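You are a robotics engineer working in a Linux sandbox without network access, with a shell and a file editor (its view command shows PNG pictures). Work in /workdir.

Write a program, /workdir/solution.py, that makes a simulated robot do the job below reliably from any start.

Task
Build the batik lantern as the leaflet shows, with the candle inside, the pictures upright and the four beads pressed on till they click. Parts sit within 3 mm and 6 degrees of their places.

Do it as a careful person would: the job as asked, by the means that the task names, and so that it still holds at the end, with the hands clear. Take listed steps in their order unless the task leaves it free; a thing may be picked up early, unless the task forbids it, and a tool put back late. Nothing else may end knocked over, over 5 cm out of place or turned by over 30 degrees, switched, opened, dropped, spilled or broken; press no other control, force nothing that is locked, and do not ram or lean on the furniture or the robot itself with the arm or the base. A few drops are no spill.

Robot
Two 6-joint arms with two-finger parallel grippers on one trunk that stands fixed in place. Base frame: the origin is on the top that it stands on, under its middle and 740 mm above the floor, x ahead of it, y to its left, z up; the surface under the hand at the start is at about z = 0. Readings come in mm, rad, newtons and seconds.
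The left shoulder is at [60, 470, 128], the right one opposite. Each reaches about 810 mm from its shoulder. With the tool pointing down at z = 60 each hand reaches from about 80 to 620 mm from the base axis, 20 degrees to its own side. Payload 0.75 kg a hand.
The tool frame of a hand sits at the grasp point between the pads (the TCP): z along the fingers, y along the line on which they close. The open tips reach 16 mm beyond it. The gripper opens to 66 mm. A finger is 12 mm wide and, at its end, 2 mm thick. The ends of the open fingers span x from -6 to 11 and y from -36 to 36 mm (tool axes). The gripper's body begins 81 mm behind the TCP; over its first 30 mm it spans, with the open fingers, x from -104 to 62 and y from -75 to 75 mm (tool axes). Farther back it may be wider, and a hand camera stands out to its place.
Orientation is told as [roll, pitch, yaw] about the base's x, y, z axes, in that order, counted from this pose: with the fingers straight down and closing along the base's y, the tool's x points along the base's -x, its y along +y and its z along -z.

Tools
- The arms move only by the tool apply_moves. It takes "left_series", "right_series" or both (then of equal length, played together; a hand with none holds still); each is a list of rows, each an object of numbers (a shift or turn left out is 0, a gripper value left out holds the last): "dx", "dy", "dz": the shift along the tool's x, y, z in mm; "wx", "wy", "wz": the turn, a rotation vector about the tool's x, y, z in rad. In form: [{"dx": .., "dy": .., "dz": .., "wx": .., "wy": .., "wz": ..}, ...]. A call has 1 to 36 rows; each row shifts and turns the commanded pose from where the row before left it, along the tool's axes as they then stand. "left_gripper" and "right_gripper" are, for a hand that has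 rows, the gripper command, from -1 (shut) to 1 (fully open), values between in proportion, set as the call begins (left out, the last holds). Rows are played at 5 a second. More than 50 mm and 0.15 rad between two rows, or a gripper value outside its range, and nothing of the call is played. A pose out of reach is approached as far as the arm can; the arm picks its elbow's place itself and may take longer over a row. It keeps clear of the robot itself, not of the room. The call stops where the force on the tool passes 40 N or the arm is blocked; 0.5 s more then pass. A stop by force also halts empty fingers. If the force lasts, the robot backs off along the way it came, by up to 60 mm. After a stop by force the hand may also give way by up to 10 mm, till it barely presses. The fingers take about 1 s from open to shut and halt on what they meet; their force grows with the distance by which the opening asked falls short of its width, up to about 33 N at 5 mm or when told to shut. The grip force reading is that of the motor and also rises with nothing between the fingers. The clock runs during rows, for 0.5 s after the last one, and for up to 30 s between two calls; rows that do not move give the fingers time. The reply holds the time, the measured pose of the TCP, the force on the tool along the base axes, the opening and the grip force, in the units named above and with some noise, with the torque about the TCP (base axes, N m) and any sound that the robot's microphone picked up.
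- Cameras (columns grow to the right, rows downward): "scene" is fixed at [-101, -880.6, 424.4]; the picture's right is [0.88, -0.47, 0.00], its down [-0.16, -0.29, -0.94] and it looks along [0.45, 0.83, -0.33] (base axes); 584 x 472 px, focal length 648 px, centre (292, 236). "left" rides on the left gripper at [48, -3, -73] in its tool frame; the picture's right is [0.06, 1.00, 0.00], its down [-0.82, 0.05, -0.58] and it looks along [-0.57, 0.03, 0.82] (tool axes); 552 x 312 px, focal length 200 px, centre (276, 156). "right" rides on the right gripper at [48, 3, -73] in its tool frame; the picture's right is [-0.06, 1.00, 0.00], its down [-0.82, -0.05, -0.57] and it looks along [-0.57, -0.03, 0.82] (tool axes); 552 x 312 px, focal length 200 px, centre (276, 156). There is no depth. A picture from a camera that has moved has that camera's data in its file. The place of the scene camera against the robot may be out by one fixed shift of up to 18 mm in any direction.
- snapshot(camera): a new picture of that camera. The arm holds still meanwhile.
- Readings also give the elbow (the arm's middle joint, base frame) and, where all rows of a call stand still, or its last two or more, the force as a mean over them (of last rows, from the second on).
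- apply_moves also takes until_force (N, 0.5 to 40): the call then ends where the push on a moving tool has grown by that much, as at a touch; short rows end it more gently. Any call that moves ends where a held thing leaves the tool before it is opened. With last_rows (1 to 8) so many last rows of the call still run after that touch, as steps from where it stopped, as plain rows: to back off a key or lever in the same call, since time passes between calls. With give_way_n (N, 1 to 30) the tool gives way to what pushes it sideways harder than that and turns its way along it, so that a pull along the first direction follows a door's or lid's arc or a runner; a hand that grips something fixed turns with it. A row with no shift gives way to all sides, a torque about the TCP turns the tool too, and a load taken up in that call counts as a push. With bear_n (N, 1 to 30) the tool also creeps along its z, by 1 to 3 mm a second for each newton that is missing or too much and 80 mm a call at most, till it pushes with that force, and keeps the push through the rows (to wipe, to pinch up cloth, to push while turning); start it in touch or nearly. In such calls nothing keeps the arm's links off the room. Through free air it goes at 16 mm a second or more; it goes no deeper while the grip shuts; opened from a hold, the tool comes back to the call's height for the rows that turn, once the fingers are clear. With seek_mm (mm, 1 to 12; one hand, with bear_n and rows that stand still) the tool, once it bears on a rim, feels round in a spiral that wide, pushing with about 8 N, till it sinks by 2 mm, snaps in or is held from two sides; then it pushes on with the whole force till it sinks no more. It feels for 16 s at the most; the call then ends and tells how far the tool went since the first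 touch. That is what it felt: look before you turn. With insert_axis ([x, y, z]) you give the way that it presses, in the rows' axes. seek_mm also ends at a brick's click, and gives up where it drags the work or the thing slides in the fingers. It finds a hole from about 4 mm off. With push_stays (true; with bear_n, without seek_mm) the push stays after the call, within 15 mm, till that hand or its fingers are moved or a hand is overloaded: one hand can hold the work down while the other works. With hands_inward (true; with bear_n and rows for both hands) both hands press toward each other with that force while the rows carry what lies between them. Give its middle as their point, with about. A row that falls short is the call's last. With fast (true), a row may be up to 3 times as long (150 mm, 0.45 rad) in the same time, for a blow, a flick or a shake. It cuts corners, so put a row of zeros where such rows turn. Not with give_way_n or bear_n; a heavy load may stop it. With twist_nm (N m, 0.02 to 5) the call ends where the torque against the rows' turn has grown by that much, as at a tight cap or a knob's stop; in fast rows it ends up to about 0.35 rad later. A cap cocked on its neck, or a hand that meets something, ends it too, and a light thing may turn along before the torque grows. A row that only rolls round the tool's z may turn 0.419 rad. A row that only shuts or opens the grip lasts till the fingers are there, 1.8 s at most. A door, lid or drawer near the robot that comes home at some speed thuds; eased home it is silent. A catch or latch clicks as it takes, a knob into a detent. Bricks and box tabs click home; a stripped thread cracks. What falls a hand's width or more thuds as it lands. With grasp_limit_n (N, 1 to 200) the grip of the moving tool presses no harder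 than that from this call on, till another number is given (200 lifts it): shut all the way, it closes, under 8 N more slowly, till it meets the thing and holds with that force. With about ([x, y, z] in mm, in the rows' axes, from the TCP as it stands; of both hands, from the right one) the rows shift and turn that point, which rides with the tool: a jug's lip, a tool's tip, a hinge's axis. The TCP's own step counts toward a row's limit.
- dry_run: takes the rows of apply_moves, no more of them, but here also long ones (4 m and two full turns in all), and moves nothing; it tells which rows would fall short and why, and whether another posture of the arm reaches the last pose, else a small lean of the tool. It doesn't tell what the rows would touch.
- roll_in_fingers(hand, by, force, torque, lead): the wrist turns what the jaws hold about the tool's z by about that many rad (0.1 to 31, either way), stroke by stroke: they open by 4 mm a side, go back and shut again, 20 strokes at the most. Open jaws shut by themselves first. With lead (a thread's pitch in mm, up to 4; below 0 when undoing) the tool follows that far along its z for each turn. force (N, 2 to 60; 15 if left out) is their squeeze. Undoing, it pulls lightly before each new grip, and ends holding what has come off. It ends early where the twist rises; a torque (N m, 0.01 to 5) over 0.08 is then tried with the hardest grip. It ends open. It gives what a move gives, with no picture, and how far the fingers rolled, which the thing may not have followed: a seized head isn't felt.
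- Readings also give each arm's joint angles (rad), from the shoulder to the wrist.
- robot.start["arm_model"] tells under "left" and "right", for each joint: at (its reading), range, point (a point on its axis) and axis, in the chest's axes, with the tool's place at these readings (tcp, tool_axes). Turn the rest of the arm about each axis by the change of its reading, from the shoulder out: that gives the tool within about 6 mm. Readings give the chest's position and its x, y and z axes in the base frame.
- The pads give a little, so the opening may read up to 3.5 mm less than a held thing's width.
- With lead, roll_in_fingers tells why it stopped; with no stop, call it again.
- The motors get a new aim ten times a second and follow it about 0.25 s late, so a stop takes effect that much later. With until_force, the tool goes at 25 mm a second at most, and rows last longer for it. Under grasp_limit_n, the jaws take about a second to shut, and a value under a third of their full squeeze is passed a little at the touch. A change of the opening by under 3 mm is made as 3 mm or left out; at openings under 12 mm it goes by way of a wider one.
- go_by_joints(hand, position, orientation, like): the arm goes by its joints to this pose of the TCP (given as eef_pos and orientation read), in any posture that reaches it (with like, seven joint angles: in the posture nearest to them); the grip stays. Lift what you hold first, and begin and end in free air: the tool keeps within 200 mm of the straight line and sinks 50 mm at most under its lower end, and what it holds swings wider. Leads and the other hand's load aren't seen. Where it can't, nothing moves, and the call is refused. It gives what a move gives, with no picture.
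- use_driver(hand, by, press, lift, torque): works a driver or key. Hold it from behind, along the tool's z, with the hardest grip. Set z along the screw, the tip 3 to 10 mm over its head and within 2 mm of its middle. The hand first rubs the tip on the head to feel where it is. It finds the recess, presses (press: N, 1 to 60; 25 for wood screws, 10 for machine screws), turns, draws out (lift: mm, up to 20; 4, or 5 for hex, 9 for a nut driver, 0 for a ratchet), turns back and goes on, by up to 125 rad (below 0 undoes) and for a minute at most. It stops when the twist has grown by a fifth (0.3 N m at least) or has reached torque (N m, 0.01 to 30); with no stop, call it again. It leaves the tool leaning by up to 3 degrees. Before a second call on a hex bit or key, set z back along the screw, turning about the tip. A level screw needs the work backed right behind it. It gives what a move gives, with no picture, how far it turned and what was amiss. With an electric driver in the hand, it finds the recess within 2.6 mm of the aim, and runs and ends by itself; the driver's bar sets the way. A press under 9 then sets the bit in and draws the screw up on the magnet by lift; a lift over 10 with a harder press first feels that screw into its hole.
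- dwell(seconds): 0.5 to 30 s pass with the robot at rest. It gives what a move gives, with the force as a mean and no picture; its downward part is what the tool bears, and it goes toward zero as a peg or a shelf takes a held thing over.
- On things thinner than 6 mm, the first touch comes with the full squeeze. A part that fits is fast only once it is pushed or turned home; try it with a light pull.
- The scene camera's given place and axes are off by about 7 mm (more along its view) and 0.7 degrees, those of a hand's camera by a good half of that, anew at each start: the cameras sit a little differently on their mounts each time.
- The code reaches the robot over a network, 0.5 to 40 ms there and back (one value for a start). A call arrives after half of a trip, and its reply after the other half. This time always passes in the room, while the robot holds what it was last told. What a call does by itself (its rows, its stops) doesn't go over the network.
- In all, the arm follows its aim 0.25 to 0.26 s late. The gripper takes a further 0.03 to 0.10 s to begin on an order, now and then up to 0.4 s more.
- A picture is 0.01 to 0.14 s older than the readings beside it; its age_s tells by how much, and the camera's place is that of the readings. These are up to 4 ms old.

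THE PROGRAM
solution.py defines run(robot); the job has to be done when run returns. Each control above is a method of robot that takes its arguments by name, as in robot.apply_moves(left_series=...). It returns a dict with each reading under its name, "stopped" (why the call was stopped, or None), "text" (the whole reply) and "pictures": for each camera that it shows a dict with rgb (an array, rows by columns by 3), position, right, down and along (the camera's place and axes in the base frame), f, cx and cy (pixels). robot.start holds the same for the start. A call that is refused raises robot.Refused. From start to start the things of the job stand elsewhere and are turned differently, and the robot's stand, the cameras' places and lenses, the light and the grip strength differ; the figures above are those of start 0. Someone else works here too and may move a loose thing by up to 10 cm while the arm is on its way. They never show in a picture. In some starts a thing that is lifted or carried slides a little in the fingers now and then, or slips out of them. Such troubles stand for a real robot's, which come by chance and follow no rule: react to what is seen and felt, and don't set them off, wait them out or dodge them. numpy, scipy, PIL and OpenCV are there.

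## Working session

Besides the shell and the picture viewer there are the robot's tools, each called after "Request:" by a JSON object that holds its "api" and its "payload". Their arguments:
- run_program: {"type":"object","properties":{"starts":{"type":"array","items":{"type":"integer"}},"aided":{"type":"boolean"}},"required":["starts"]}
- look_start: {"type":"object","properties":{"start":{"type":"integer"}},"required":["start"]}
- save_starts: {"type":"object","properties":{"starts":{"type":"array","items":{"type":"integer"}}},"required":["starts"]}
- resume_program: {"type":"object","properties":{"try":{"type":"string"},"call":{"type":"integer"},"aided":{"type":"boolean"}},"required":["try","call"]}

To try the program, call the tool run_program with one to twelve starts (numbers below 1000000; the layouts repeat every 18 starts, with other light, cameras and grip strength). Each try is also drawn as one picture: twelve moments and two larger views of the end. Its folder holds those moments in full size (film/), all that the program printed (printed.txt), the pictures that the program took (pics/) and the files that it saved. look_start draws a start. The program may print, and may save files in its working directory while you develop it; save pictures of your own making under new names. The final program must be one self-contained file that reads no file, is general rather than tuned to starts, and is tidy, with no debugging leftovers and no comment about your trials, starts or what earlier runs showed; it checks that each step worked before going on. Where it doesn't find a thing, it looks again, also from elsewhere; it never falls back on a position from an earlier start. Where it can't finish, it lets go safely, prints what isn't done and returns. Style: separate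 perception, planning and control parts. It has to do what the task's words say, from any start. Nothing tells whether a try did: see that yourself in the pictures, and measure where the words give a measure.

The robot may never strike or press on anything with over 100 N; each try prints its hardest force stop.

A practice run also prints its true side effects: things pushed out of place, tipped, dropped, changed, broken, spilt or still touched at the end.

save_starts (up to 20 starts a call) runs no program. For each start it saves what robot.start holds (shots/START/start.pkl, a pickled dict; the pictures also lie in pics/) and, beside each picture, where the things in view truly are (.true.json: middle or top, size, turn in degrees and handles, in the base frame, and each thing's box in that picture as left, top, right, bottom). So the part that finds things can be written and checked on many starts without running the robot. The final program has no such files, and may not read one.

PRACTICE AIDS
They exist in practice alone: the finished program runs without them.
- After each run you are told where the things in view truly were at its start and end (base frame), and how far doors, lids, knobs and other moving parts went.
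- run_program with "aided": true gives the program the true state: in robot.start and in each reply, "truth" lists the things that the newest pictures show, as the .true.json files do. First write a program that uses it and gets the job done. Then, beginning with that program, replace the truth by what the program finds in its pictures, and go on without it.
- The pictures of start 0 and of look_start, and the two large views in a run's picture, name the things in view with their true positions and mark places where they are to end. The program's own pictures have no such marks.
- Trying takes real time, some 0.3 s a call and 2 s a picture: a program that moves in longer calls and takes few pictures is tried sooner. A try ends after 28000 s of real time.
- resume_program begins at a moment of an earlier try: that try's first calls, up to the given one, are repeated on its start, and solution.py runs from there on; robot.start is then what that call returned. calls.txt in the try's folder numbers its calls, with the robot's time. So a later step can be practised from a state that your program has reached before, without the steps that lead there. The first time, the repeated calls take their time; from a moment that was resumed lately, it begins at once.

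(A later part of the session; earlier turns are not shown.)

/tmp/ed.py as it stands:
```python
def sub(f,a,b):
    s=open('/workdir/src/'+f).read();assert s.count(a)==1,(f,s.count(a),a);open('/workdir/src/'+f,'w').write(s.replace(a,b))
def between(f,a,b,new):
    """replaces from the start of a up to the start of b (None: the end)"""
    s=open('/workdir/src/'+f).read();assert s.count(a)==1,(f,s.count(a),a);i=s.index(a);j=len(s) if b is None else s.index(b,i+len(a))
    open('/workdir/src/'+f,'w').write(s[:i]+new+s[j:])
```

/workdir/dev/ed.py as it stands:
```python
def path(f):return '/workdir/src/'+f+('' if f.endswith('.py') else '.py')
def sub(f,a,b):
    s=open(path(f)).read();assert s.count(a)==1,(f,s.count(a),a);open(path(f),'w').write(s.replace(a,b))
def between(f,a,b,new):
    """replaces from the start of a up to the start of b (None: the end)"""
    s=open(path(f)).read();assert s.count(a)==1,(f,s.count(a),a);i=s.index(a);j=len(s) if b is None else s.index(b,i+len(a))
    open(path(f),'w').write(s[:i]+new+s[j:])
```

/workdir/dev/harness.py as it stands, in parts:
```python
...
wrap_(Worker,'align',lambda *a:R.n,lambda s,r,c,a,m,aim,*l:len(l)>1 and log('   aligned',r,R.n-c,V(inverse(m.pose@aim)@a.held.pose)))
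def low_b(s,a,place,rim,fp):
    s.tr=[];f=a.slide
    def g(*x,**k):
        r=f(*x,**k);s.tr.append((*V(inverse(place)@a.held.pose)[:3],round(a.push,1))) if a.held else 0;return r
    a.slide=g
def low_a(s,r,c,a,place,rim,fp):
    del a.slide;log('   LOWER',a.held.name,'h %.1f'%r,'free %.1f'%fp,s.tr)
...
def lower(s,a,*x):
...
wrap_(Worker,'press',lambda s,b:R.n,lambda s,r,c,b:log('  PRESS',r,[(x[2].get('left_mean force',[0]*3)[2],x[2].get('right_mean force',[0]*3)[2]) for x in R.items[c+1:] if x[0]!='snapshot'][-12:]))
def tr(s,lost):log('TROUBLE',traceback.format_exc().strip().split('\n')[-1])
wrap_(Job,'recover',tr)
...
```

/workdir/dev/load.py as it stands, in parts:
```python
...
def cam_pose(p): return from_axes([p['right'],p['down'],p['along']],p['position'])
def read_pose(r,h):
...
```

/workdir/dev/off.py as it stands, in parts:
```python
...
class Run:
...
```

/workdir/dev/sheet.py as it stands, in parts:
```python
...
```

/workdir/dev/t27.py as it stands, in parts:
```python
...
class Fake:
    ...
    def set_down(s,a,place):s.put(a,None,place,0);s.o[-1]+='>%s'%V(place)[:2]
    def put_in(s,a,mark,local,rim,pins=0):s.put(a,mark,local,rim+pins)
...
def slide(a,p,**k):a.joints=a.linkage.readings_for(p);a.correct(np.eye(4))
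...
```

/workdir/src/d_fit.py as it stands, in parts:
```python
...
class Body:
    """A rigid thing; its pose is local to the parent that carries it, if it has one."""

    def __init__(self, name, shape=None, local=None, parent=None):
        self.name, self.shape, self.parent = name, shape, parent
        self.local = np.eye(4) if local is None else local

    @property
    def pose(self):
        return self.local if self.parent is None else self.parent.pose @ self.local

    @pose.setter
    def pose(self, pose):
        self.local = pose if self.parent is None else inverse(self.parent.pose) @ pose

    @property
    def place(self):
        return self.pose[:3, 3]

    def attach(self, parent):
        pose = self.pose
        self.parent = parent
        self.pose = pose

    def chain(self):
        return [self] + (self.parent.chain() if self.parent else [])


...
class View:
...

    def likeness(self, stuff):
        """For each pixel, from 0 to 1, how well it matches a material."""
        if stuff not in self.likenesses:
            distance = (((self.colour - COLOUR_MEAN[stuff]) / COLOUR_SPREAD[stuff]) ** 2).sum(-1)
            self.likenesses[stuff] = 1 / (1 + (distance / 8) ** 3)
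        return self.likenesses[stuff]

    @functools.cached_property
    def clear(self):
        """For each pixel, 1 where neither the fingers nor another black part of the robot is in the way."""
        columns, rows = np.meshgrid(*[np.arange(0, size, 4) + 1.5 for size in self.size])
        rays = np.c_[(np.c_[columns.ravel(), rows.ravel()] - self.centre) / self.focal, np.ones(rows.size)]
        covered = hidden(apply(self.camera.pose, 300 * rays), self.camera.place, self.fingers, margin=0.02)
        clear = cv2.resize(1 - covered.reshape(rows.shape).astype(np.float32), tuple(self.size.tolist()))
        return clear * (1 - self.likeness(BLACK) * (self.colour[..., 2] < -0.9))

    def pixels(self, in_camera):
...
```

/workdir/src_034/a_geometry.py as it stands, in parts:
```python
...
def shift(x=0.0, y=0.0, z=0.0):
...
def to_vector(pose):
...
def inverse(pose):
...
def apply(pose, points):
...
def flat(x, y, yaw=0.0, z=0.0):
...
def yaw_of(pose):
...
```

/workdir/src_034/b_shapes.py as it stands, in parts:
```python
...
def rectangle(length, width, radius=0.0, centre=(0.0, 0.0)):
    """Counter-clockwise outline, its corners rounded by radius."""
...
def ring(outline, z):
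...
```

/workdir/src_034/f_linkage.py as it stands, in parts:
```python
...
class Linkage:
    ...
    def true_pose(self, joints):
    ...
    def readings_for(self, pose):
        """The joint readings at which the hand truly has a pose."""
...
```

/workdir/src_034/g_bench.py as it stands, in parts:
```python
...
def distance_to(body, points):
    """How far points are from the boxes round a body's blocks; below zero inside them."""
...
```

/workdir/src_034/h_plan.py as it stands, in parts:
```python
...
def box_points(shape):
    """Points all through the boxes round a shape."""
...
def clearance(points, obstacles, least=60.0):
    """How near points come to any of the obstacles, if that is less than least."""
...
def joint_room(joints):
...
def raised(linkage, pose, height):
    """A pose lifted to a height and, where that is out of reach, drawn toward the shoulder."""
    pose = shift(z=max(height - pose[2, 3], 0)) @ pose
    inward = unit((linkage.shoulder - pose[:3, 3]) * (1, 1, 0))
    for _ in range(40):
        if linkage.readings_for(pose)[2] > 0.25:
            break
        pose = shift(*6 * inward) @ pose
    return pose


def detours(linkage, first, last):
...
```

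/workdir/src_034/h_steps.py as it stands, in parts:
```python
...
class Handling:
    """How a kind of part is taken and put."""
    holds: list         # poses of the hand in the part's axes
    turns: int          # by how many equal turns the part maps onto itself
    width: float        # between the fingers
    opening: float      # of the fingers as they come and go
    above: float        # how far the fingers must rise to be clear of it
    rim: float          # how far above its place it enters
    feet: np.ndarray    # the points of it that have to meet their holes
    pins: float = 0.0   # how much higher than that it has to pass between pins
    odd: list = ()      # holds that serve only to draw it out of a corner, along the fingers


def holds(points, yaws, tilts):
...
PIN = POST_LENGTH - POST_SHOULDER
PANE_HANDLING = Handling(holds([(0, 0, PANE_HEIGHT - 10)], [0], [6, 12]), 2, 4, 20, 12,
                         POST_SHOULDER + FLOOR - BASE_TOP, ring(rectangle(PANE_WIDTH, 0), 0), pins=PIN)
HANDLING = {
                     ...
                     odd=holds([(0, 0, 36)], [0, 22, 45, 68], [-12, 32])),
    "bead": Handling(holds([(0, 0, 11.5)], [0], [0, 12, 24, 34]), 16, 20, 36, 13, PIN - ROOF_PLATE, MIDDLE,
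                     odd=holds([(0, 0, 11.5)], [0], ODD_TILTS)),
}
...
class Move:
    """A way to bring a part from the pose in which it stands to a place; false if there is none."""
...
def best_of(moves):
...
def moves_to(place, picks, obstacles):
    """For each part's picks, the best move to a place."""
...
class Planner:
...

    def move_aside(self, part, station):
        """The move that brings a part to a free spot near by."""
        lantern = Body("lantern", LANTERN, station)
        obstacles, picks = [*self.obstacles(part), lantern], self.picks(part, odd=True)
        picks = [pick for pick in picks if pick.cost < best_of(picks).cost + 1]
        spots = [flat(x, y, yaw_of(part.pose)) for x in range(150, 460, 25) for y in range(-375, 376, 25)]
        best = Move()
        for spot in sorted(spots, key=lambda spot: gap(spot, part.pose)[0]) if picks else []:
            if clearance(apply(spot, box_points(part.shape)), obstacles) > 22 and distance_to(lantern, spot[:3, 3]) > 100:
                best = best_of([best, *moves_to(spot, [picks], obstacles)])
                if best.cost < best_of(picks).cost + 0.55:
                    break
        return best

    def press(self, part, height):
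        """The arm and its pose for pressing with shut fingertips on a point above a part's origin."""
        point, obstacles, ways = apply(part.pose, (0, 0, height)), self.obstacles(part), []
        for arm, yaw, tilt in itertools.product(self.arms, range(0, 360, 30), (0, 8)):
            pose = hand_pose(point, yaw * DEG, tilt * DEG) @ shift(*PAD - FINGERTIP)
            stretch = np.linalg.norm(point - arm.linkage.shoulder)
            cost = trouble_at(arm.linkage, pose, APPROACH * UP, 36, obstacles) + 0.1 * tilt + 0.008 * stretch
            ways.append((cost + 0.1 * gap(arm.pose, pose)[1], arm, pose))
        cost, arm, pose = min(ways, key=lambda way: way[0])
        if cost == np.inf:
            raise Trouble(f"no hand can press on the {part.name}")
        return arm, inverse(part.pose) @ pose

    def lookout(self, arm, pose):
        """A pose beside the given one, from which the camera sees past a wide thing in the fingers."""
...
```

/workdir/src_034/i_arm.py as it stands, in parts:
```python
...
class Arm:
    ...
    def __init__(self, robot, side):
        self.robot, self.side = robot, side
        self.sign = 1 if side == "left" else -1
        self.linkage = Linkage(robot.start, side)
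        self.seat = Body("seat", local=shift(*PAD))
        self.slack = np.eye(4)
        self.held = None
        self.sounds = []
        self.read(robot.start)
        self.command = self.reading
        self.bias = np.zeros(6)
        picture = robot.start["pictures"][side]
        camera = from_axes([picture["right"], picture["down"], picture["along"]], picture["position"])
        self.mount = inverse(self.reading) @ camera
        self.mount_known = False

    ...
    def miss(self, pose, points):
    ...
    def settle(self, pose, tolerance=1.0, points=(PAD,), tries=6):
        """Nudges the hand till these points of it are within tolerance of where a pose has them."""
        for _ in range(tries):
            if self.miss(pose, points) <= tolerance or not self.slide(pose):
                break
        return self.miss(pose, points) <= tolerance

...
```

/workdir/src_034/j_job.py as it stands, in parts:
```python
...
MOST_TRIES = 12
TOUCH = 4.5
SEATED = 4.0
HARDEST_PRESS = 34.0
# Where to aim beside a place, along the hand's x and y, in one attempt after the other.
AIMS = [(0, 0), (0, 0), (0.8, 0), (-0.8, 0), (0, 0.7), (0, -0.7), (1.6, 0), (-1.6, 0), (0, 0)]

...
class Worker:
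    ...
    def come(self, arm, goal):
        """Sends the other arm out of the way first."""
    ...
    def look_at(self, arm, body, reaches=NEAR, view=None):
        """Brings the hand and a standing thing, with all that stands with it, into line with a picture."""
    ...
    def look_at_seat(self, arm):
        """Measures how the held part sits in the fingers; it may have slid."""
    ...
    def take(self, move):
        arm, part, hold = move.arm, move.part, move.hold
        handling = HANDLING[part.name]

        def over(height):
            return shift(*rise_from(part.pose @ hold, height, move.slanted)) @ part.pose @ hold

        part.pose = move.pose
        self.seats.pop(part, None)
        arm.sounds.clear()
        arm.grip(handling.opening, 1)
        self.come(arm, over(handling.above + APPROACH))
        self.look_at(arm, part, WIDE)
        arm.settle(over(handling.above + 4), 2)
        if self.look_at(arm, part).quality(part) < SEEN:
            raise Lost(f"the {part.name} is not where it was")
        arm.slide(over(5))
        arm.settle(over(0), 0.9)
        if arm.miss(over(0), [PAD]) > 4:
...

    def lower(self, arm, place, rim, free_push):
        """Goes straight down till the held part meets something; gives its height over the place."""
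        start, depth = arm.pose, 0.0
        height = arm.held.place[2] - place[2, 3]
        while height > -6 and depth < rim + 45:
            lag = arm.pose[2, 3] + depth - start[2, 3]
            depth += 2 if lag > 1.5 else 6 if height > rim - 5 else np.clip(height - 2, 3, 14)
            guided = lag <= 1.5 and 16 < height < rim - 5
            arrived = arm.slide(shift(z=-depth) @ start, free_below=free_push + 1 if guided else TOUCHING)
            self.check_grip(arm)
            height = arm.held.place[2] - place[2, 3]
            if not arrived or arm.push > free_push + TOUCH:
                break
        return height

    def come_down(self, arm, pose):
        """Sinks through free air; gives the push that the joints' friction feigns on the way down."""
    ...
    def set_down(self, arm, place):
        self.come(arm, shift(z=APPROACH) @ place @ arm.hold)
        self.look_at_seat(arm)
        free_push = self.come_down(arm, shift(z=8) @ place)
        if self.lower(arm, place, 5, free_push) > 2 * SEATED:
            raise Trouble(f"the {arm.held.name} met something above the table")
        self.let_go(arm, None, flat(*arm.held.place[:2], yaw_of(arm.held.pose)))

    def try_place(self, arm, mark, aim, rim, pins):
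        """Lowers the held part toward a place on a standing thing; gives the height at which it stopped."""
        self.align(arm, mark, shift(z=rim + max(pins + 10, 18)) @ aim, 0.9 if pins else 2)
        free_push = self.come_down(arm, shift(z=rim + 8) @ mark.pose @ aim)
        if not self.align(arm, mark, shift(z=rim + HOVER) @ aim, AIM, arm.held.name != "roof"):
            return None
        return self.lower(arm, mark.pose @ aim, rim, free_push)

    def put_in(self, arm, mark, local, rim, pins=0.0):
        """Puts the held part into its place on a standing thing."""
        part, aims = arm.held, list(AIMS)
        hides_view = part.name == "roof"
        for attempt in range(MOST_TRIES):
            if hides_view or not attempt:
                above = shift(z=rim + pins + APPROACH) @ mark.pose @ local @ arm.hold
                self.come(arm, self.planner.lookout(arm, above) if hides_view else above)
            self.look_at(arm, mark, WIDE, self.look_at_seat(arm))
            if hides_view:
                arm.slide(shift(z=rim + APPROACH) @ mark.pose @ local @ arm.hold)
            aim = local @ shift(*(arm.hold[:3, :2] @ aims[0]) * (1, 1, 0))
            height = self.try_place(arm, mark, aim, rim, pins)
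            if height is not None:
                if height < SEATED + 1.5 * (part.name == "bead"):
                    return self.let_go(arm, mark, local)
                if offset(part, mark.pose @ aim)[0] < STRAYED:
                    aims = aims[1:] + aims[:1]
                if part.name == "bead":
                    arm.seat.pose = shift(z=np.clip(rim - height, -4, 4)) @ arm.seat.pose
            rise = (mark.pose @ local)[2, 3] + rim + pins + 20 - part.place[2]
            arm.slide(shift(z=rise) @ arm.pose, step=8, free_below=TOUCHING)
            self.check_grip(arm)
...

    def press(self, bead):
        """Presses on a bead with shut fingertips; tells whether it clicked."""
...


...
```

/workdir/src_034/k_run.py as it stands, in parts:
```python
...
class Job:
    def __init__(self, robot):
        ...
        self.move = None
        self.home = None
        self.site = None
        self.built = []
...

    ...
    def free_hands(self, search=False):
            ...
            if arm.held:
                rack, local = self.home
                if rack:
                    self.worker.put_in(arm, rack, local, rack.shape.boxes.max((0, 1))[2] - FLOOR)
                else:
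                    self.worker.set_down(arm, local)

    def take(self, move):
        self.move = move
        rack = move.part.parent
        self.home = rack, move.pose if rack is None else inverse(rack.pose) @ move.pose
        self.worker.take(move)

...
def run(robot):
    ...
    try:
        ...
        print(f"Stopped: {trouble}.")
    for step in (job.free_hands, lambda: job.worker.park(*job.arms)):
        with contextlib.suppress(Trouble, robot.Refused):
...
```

```bash
cd /workdir/dev && export OMP_NUM_THREADS=1 OPENBLAS_NUM_THREADS=1 && cat > t41.py <<'E'
from off import *
import collections
C=collections.defaultdict(list)
for name in ('034_start14','034_start0','034_start3','034_start35'):
    r=Run(name)
    for n in range(2,len(r.L)-1):
        (a,k,q),(b,k2,q2)=r.L[n],r.L[n+1]
        if a!='apply_moves':continue
        s='left' if 'left_series' in k else 'right';rows=k[s+'_series'];p=sum(not x for x in rows)
        if p==len(rows):continue
        if b=='snapshot':
            if k2['camera']!=s:continue
            if n<20 and name=='034_start0':print(list(q2),q2['pictures'][s].keys())
            c=cam_pose(q2['pictures'][s]);m=inverse(read_pose(r.L[0][2],s))@cam_pose(r.L[0][2]['pictures'][s])
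            C['snap',p].append(np.linalg.norm((c@inverse(m))[:3,3]-q[s+'_eef_pos']))
        elif s+'_series' in k2 and not any(k2[s+'_series']):
            C['grip',p].append(np.linalg.norm(np.array(q2[s+'_eef_pos'])-q[s+'_eef_pos']))
for k,v in sorted(C.items()):print(k,len(v),np.percentile(v,[50,75,90,97,100]))
E
python t41.py | tail -9
```

```text
['stopped', 'text', 'taken', 'truth', 'pictures'] dict_keys(['position', 'right', 'down', 'along', 'f', 'cx', 'cy', 'age_s', 'rgb'])
['stopped', 'text', 'taken', 'truth', 'pictures'] dict_keys(['position', 'right', 'down', 'along', 'f', 'cx', 'cy', 'age_s', 'rgb'])
['stopped', 'text', 'taken', 'truth', 'pictures'] dict_keys(['position', 'right', 'down', 'along', 'f', 'cx', 'cy', 'age_s', 'rgb'])
('grip', 0) 2 [0.24 0.27 0.29 0.3  0.3 ]
('grip', 1) 5 [2.13 2.71 2.76 2.78 2.79]
('grip', 2) 140 [0.52 0.9  1.37 1.71 2.59]
('snap', 2) 274 [0.46 0.66 0.84 1.05 1.26]
('snap', 3) 146 [0.51 0.71 0.91 1.1  1.26]
('snap', 4) 126 [0.44 0.58 0.79 1.07 1.25]
```

```bash
cd /workdir/dev && export OMP_NUM_THREADS=1 OPENBLAS_NUM_THREADS=1 && cat > t42.py <<'E'
from off import *
A=[]
for name in ('034_start14','034_start0','034_start3','034_start35'):
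    r=Run(name)
    for n in range(2,len(r.L)-2):
        (a,k,q),(b,k2,q2),(c_,k3,q3)=r.L[n:n+3]
        if a!='apply_moves' or b!='snapshot':continue
        s='left' if 'left_series' in k else 'right';rows=k[s+'_series'];p=sum(not x for x in rows)
        if k2['camera']!=s or p==len(rows):continue
        c=cam_pose(q2['pictures'][s]);m=inverse(read_pose(r.L[0][2],s))@cam_pose(r.L[0][2]['pictures'][s])
        H=c@inverse(m);R0=read_pose(q,s)
        row=[p,s=='left',*(H[:3,3]-R0[:3,3]),*to_vector(inverse(R0)@H)[3:]/DEG,*to_vector(inverse(R0)@H)[:3]]
        still=c_=='apply_moves' and (s+'_series' not in k3 or not any(k3[s+'_series']))
        row+=list(read_pose(q3,s)[:3,3]-R0[:3,3]) if still else [np.nan]*3
        A.append(row)
    B=np.array(A);A=[]
    print(name,q2['pictures'][s]['position'],q2['pictures'][s]['right'],q[s+'_orientation'])
    for l in (0,1):
        X=B[B[:,1]==l];print(' ',l,len(X),'mean',X[:,2:11].mean(0),'sd',X[:,2:11].std(0))
    X=B[~np.isnan(B[:,-1])];print('  still',len(X),X[:,-3:].std(0),(X[:,-3:]-X[:,2:5]).std(0))
E
python t42.py
```

```text
Traceback (most recent call last):
  File "/workdir/dev/t42.py", line 17, in <module>
    print(name,q2['pictures'][s]['position'],q2['pictures'][s]['right'],q[s+'_orientation'])
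               ~~~~~~~~~~~~~~^^^
KeyError: 'left'
```

```bash
cd /workdir/dev && export OMP_NUM_THREADS=1 OPENBLAS_NUM_THREADS=1 && sed -i "s/print(name,q2.*/print(name,r.L[0][2]['pictures']['left']['position'],r.L[0][2]['pictures']['left']['right'])/" t42.py && python t42.py
```

```text
034_start14 [288.8 110.4 286.7] [-0.06  1.    0.01]
  0 70 mean [-0.15  0.13  0.1  -0.05 -0.04  0.06 -0.31  0.15 -0.07] sd [0.35 0.3  0.18 0.04 0.04 0.04 0.24 0.3  0.16]
  1 79 mean [ 0.16  0.17  0.29  0.1  -0.01  0.01  0.13  0.18 -0.32] sd [0.19 0.27 0.16 0.04 0.03 0.03 0.24 0.19 0.16]
  still 21 [0.24 0.37 0.83] [0.46 0.35 0.87]
034_start0 [284.2 122.7 325.4] [-0.06  1.    0.01]
  0 45 mean [-0.08  0.43  0.35  0.11 -0.12  0.04 -0.57  0.08 -0.28] sd [0.29 0.36 0.17 0.06 0.06 0.04 0.32 0.18 0.14]
  1 84 mean [ 0.23 -0.02 -0.13  0.11  0.08 -0.02 -0.07  0.24  0.12] sd [0.23 0.18 0.17 0.06 0.06 0.04 0.21 0.18 0.17]
  still 19 [0.26 0.35 0.7 ] [0.4  0.27 0.73]
034_start3 [337.2 635.7 275. ] [-0.06  1.   -0.01]
  0 58 mean [ 0.41 -0.22 -0.03 -0.07 -0.1  -0.02  0.19 -0.47  0.03] sd [0.28 0.22 0.16 0.04 0.06 0.04 0.22 0.2  0.17]
  1 84 mean [-0.28 -0.07 -0.1   0.14  0.   -0.07 -0.2  -0.32  0.12] sd [0.34 0.25 0.17 0.05 0.05 0.04 0.21 0.27 0.15]
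  still 20 [0.41 0.41 1.06] [0.65 0.56 1.05]
034_start35 [296.3 235.5 330.6] [-0.06  1.    0.01]
  0 65 mean [ 0.47 -0.21 -0.05  0.08  0.09  0.02  0.13 -0.53 -0.01] sd [0.45 0.25 0.19 0.07 0.08 0.03 0.25 0.42 0.17]
  1 61 mean [-0.15 -0.12 -0.01 -0.12  0.04  0.06 -0.21 -0.09  0.04] sd [0.24 0.24 0.19 0.08 0.08 0.04 0.16 0.26 0.19]
  still 18 [0.31 0.54 0.94] [0.51 0.52 1.  ]
```

```bash
cd /workdir/dev && python - <<'E'
from ed import *
# planning
sub('h_plan','''    """A pose lifted to a height and, where that is out of reach, drawn toward the shoulder."""''','''    """A pose lifted to a height and, where that is out of reach, drawn toward the shoulder and turned."""''')
sub('h_plan','''        pose = shift(*6 * inward) @ pose
    return pose
''','''        pose = shift(*6 * inward) @ pose
    joints = linkage.readings_for(pose)
    return pose if joint_room(joints) > 0.02 else linkage.true_pose(np.clip(joints, JOINT_LOW + 0.02, JOINT_HIGH - 0.02))
''')
sub('h_steps','''    odd: list = ()      # holds that serve only to draw it out of a corner, along the fingers
''','''    odd: list = ()      # holds that serve only to draw it out of a corner, along the fingers
    turns_in_grip: bool = False
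''')
sub('h_steps','''[0], [6, 12]), 2, 4, 20, 12,
                         POST_SHOULDER + FLOOR - BASE_TOP, ring(rectangle(PANE_WIDTH, 0), 0), pins=PIN)''','''[0], [5, 10]), 2, 4, 20, 12,
                         POST_SHOULDER + FLOOR - BASE_TOP, ring(rectangle(PANE_WIDTH, 0), 0), PIN, turns_in_grip=True)''')
sub('h_steps','''Handling(holds([(0, 0, 11.5)], [0], [0, 12, 24, 34]), 16, 20, 36, 13,''','''Handling(holds([(0, 0, 10.5)], [0], [0, 12, 24, 34]), 16, 20, 36, 14,''')
sub('h_steps','''odd=holds([(0, 0, 11.5)], [0], ODD_TILTS)''','''odd=holds([(0, 0, 10.5)], [0], ODD_TILTS)''')
between('h_steps','    def move_aside(self, part, station):','    def press(self, part, height):','''    def move_aside(self, part, station):
        """The move that brings a part, held or not, to a free spot near by."""
        lantern = Body("lantern", LANTERN, station)
        obstacles = [*self.obstacles(part), lantern]
        picks = [Move(0, arm, part, arm.hold) for arm in self.arms if arm.held is part] or self.picks(part, odd=True)
        picks = [pick for pick in picks if pick.cost < best_of(picks).cost + 1]
        spots = [flat(x, y, yaw_of(part.pose)) for x in range(150, 460, 25) for y in range(-375, 376, 25)
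                 if all(np.hypot(*arm.linkage.shoulder[:2] - (x, y)) > 180 for arm in self.arms)]
        best = Move()
        for spot in sorted(spots, key=lambda spot: gap(spot, part.pose)[0]) if picks else []:
            if clearance(apply(spot, box_points(part.shape)), obstacles) > 22 and distance_to(lantern, spot[:3, 3]) > 100:
                best = best_of([best, *moves_to(spot, [picks], obstacles)])
                if best.cost < best_of(picks).cost + 0.55:
                    break
        return best

''')
# arm
sub('i_arm','''        self.held = None
        self.sounds''','''        self.held = None
        self.home = None
        self.sounds''')
sub('i_arm','''if self.miss(pose, points) <= tolerance or not self.slide(pose):''','''if self.miss(pose, points) <= tolerance or not self.slide(pose, pause=4):''')
# worker
sub('j_job','''        part.pose = move.pose
        self.seats.pop(part, None)
''','''        part.pose = move.pose
        arm.home = part.parent, part.local
        self.seats.pop(part, None)
''')
sub('j_job','''    def lower(self, arm, place, rim, free_push):
        """Goes straight down till the held part meets something; gives its height over the place."""
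''','''    def lower(self, arm, place, rim, free_push, gently=False):
        """Goes straight down till the held part meets something; gives its height over the place."""
''')
sub('j_job','''            if not arrived or arm.push > free_push + TOUCH:
''','''            if not arrived or arm.push > free_push + (LIGHT_TOUCH if gently and height > rim - 1 else TOUCH):
''')
sub('j_job','TOUCH = 4.5\nSEATED = 4.0\n','TOUCH = 4.5\nLIGHT_TOUCH = 1.5\nSEATED = 5.5\nASKEW = 2.5 * DEG\n')
sub('j_job','''free_push) > 2 * SEATED:''','''free_push) > 1.5 * SEATED:''')
sub('j_job','''        return self.lower(arm, mark.pose @ aim, rim, free_push)
''','''        return self.lower(arm, mark.pose @ aim, rim, free_push, HANDLING[arm.held.name].turns_in_grip)

    def square(self, arm):
        """Sets the held pane straight in the fingers by pressing its lower edge on the flat middle of its rack."""
        rack, local = arm.home
        place = flat(local[0, 3], 0, yaw_of(local), rack.shape.top)
        arm.seat.local = shift(*arm.seat.local[:3, 3])
        self.come(arm, shift(z=APPROACH + 10) @ rack.pose @ place @ arm.hold)
        self.look_at(arm, rack, WIDE)
        for _ in range(3):
            free_push = self.come_down(arm, shift(z=10) @ rack.pose @ place)
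            self.lower(arm, rack.pose @ place, 5, free_push + TOUCH)
            arm.slide(shift(z=APPROACH) @ arm.pose, free_below=TOUCHING)
''')
between('j_job','''        part, aims = arm.held, list(AIMS)''','''            if hides_view:
                arm.slide''','''        part, aims = arm.held, list(AIMS)
        hides_view, away = part.name == "roof", True
        for _ in range(MOST_TRIES):
            if hides_view or away:
                above = shift(z=rim + pins + APPROACH) @ mark.pose @ local @ arm.hold
                self.come(arm, self.planner.lookout(arm, above) if hides_view else above)
            self.look_at(arm, mark, WIDE, self.look_at_seat(arm))
            away = HANDLING[part.name].turns_in_grip and abs(to_vector(arm.seat.local)[4]) > ASKEW
            if away:
                self.square(arm)
                continue
''')
sub('j_job','''                if height < SEATED + 1.5 * (part.name == "bead"):''','''                if height < max(SEATED, rim / 2):''')
sub('j_job','''        """Puts the held part into its place on a standing thing."""''','''        """Puts the held part into its place on a standing thing; one that sticks past half way is left to sink."""''')
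sub('j_job','''    def press(self, bead):''','''    def put_back(self, arm):
        rack, local = arm.home
        if rack:
            self.put_in(arm, rack, local, rack.shape.top - FLOOR)
        else:
            self.set_down(arm, local)

    def press(self, bead):''')
sub('b_shapes','''    @functools.cached_property
    def radius(self):''','''    @property
    def top(self):
        return self.boxes[:, 1, 2].max()

    @functools.cached_property
    def radius(self):''')
sub('k_run','''        self.home = None
''','')
sub('k_run','''                rack, local = self.home
                if rack:
                    self.worker.put_in(arm, rack, local, rack.shape.boxes.max((0, 1))[2] - FLOOR)
                else:
                    self.worker.set_down(arm, local)
''','''                self.worker.put_back(arm)

    def lay_down(self):
        """Sets what could not be put back on a free spot."""
        for arm in self.arms:
            move = arm.held and self.planner.move_aside(arm.held, self.bench.one("base").pose)
            if move:
                self.worker.set_down(arm, move.place)
''')
sub('k_run','''        rack = move.part.parent
        self.home = rack, move.pose if rack is None else inverse(rack.pose) @ move.pose
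''','')
sub('k_run','''(job.free_hands, lambda''','''(job.free_hands, job.lay_down, lambda''')
E
sed -i 's/def low_b(s,a,place,rim,fp):/def low_b(s,a,place,rim,fp,*_):/; s/def low_a(s,r,c,a,place,rim,fp):/def low_a(s,r,c,a,place,rim,fp,*_):/' harness.py
sed -i "s/^def tr(s,lost)/wrap_(Worker,'square',lambda s,a:log('TROUBLE SQUARE',V(a.seat.local)))\ndef tr(s,lost)/" harness.py; cat t27.py
```

```text
"""the real Job with kinematic stand-ins for the hands; args: seed starts"""
from sim import *
import load
class Fake:
    def __init__(s,arms,B,rng):
        s.arms,s.bench,s.planner,s.rng=arms,B,Planner(arms,B),rng;s.o=[];s.moved=set()
        for a in arms:s.at(a,mirrored(a,*REST))
    def at(s,a,p):a.joints=a.linkage.readings_for(p);a.correct(np.eye(4))
    def travel(s,arm,goal,pause=0):
        points=hand_points(round(arm.opening))
        if arm.held:points=np.vstack([points,apply(inverse(arm.hold),box_points(arm.held.shape))])
        try:route(arm.linkage,arm.pose,goal,points,s.planner.obstacles(arm.held))
        except Trouble:
            s.o.append('NOWAY %s %s'%(V(arm.pose)[:3],V(goal)[:3]));raise
        s.at(arm,goal)
    park,come=Worker.park,Worker.come
    def survey(s,f):pass
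    def take(s,m):
        a,p,H=m.arm,m.part,HANDLING[m.part.name];p.pose=m.pose;a.opening=H.opening
        s.come(a,shift(z=H.above+APPROACH)@p.pose@m.hold)
        if s.rng and p.parent is None and p not in s.moved and p.name!='base':
            s.moved.add(p);old=p.local
            for _ in range(50):
                p.local=shift(*s.rng.uniform(40,100)*heading(s.rng.uniform(0,7)))@old
                if clearance(apply(p.pose,box_points(p.shape)),s.planner.obstacles(p))>15 and p.place[0]>20:s.o.append('MOVED %s'%V(p.pose)[:2]);raise Lost('moved')
            p.local=old
        s.at(a,p.pose@m.hold);a.held=p;p.attach(a.seat);a.opening=H.width;s.at(a,shift(z=32)@a.pose)
        s.o.append('%s%s %.1f t%.0f'%(p.name[:2],a.side[0].upper(),m.cost,tilt_of(m.hold@TOOL_DOWN)/DEG))
    def put(s,a,parent,local,rise):
        p=a.held;H=HANDLING[p.name];place=local if parent is None else parent.pose@local;hold=a.hold
        if p.name=='roof' and parent:s.come(a,s.planner.lookout(a,shift(z=rise+APPROACH)@place@hold))
        else:s.come(a,shift(z=rise+APPROACH)@place@hold)
        p.parent,p.local,a.held,a.opening=parent,local,None,H.opening;s.at(a,shift(z=H.above+20)@place@hold)
    def set_down(s,a,place):s.put(a,None,place,0);s.o[-1]+='>%s'%V(place)[:2]
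    def put_in(s,a,mark,local,rim,pins=0):s.put(a,mark,local,rim+pins)
    def press(s,b):
        a,hold=s.planner.press(b,18);s.come(a,shift(z=16)@b.pose@hold);return True
Arm.relax=Arm.grip=lambda *a,**k:0
def slide(a,p,**k):a.joints=a.linkage.readings_for(p);a.correct(np.eye(4))
Arm.slide=slide
load.print=lambda *a:W.o.append(str(a[0])) if 'moved' not in a[0] else 0
seed=int(sys.argv[1])
for s in map(int,sys.argv[2:]):
    arms,B=world(s);t=time.time();W=Fake(arms,B,seed and np.random.default_rng(seed*100+s));load.Worker=lambda r:W
    J=Job(None)
    try:J.build()
    except Trouble as e:W.o.append('STOP '+str(e))
    bad=[o for o in W.o if o[:2] in('NO','ST','Tr') or o[2] in 'LR' and float(o.split()[1])>1.6]
    print(s,'%ds'%(time.time()-t),V(B.one('base').pose)[[0,1,5]],len(W.o),' | '.join(W.o if any(o[:2]=='ST' for o in W.o) else bad),flush=True)
```

```bash
cd /workdir/dev && export OMP_NUM_THREADS=1 OPENBLAS_NUM_THREADS=1 && sed -i 's/    park,come=Worker.park,Worker.come/    park,come,put_back=Worker.park,Worker.come,Worker.put_back/; s/p.pose=m.pose;a.opening=H.opening/p.pose=m.pose;a.home=p.parent,p.local;a.opening=H.opening/' t27.py && (python t27.py 0 0 1 2 3 4 5 6 7 8 > /tmp/a.txt 2>&1 & python t27.py 0 9 10 11 12 13 14 15 16 17 > /tmp/b.txt 2>&1; wait; cat /tmp/a.txt /tmp/b.txt | cut -c1-300)
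```

```text
0 43s [175. -48. -45.] 18 
1 43s [175. -48. -45.] 16 
2 38s [175. -48. -45.] 15 
3 44s [175. -48. -45.] 15 fiR 2.1 t10 | beL 3.3 t34
4 41s [175. -35. -60.] 15 caR 2.0 t12
5 26s [175. -48. -30.] 15 caR 1.8 t0
6 41s [185. -22. -60.] 16 beR 1.9 t34
7 49s [185. -22. -60.] 18 beL 3.4 t34>[450. 200.]
8 30s [185. -22. -60.] 16 
9 40s [175. -48. -45.] 15 beL 1.7 t24
10 39s [185. -22. -60.] 15 
11 54s [175. -35.  30.] 18 caL 2.8 t34
12 40s [183. -56. -57.] 15 
13 43s [175. -22. -60.] 15 
14 44s [175. -48. -45.] 15 caL 2.1 t24
15 46s [230. -48.  15.] 17 beL 1.9 t34
16 32s [175. -35. -60.] 16 
17 28s [175. -35.  15.] 16 caL 2.8 t0
```

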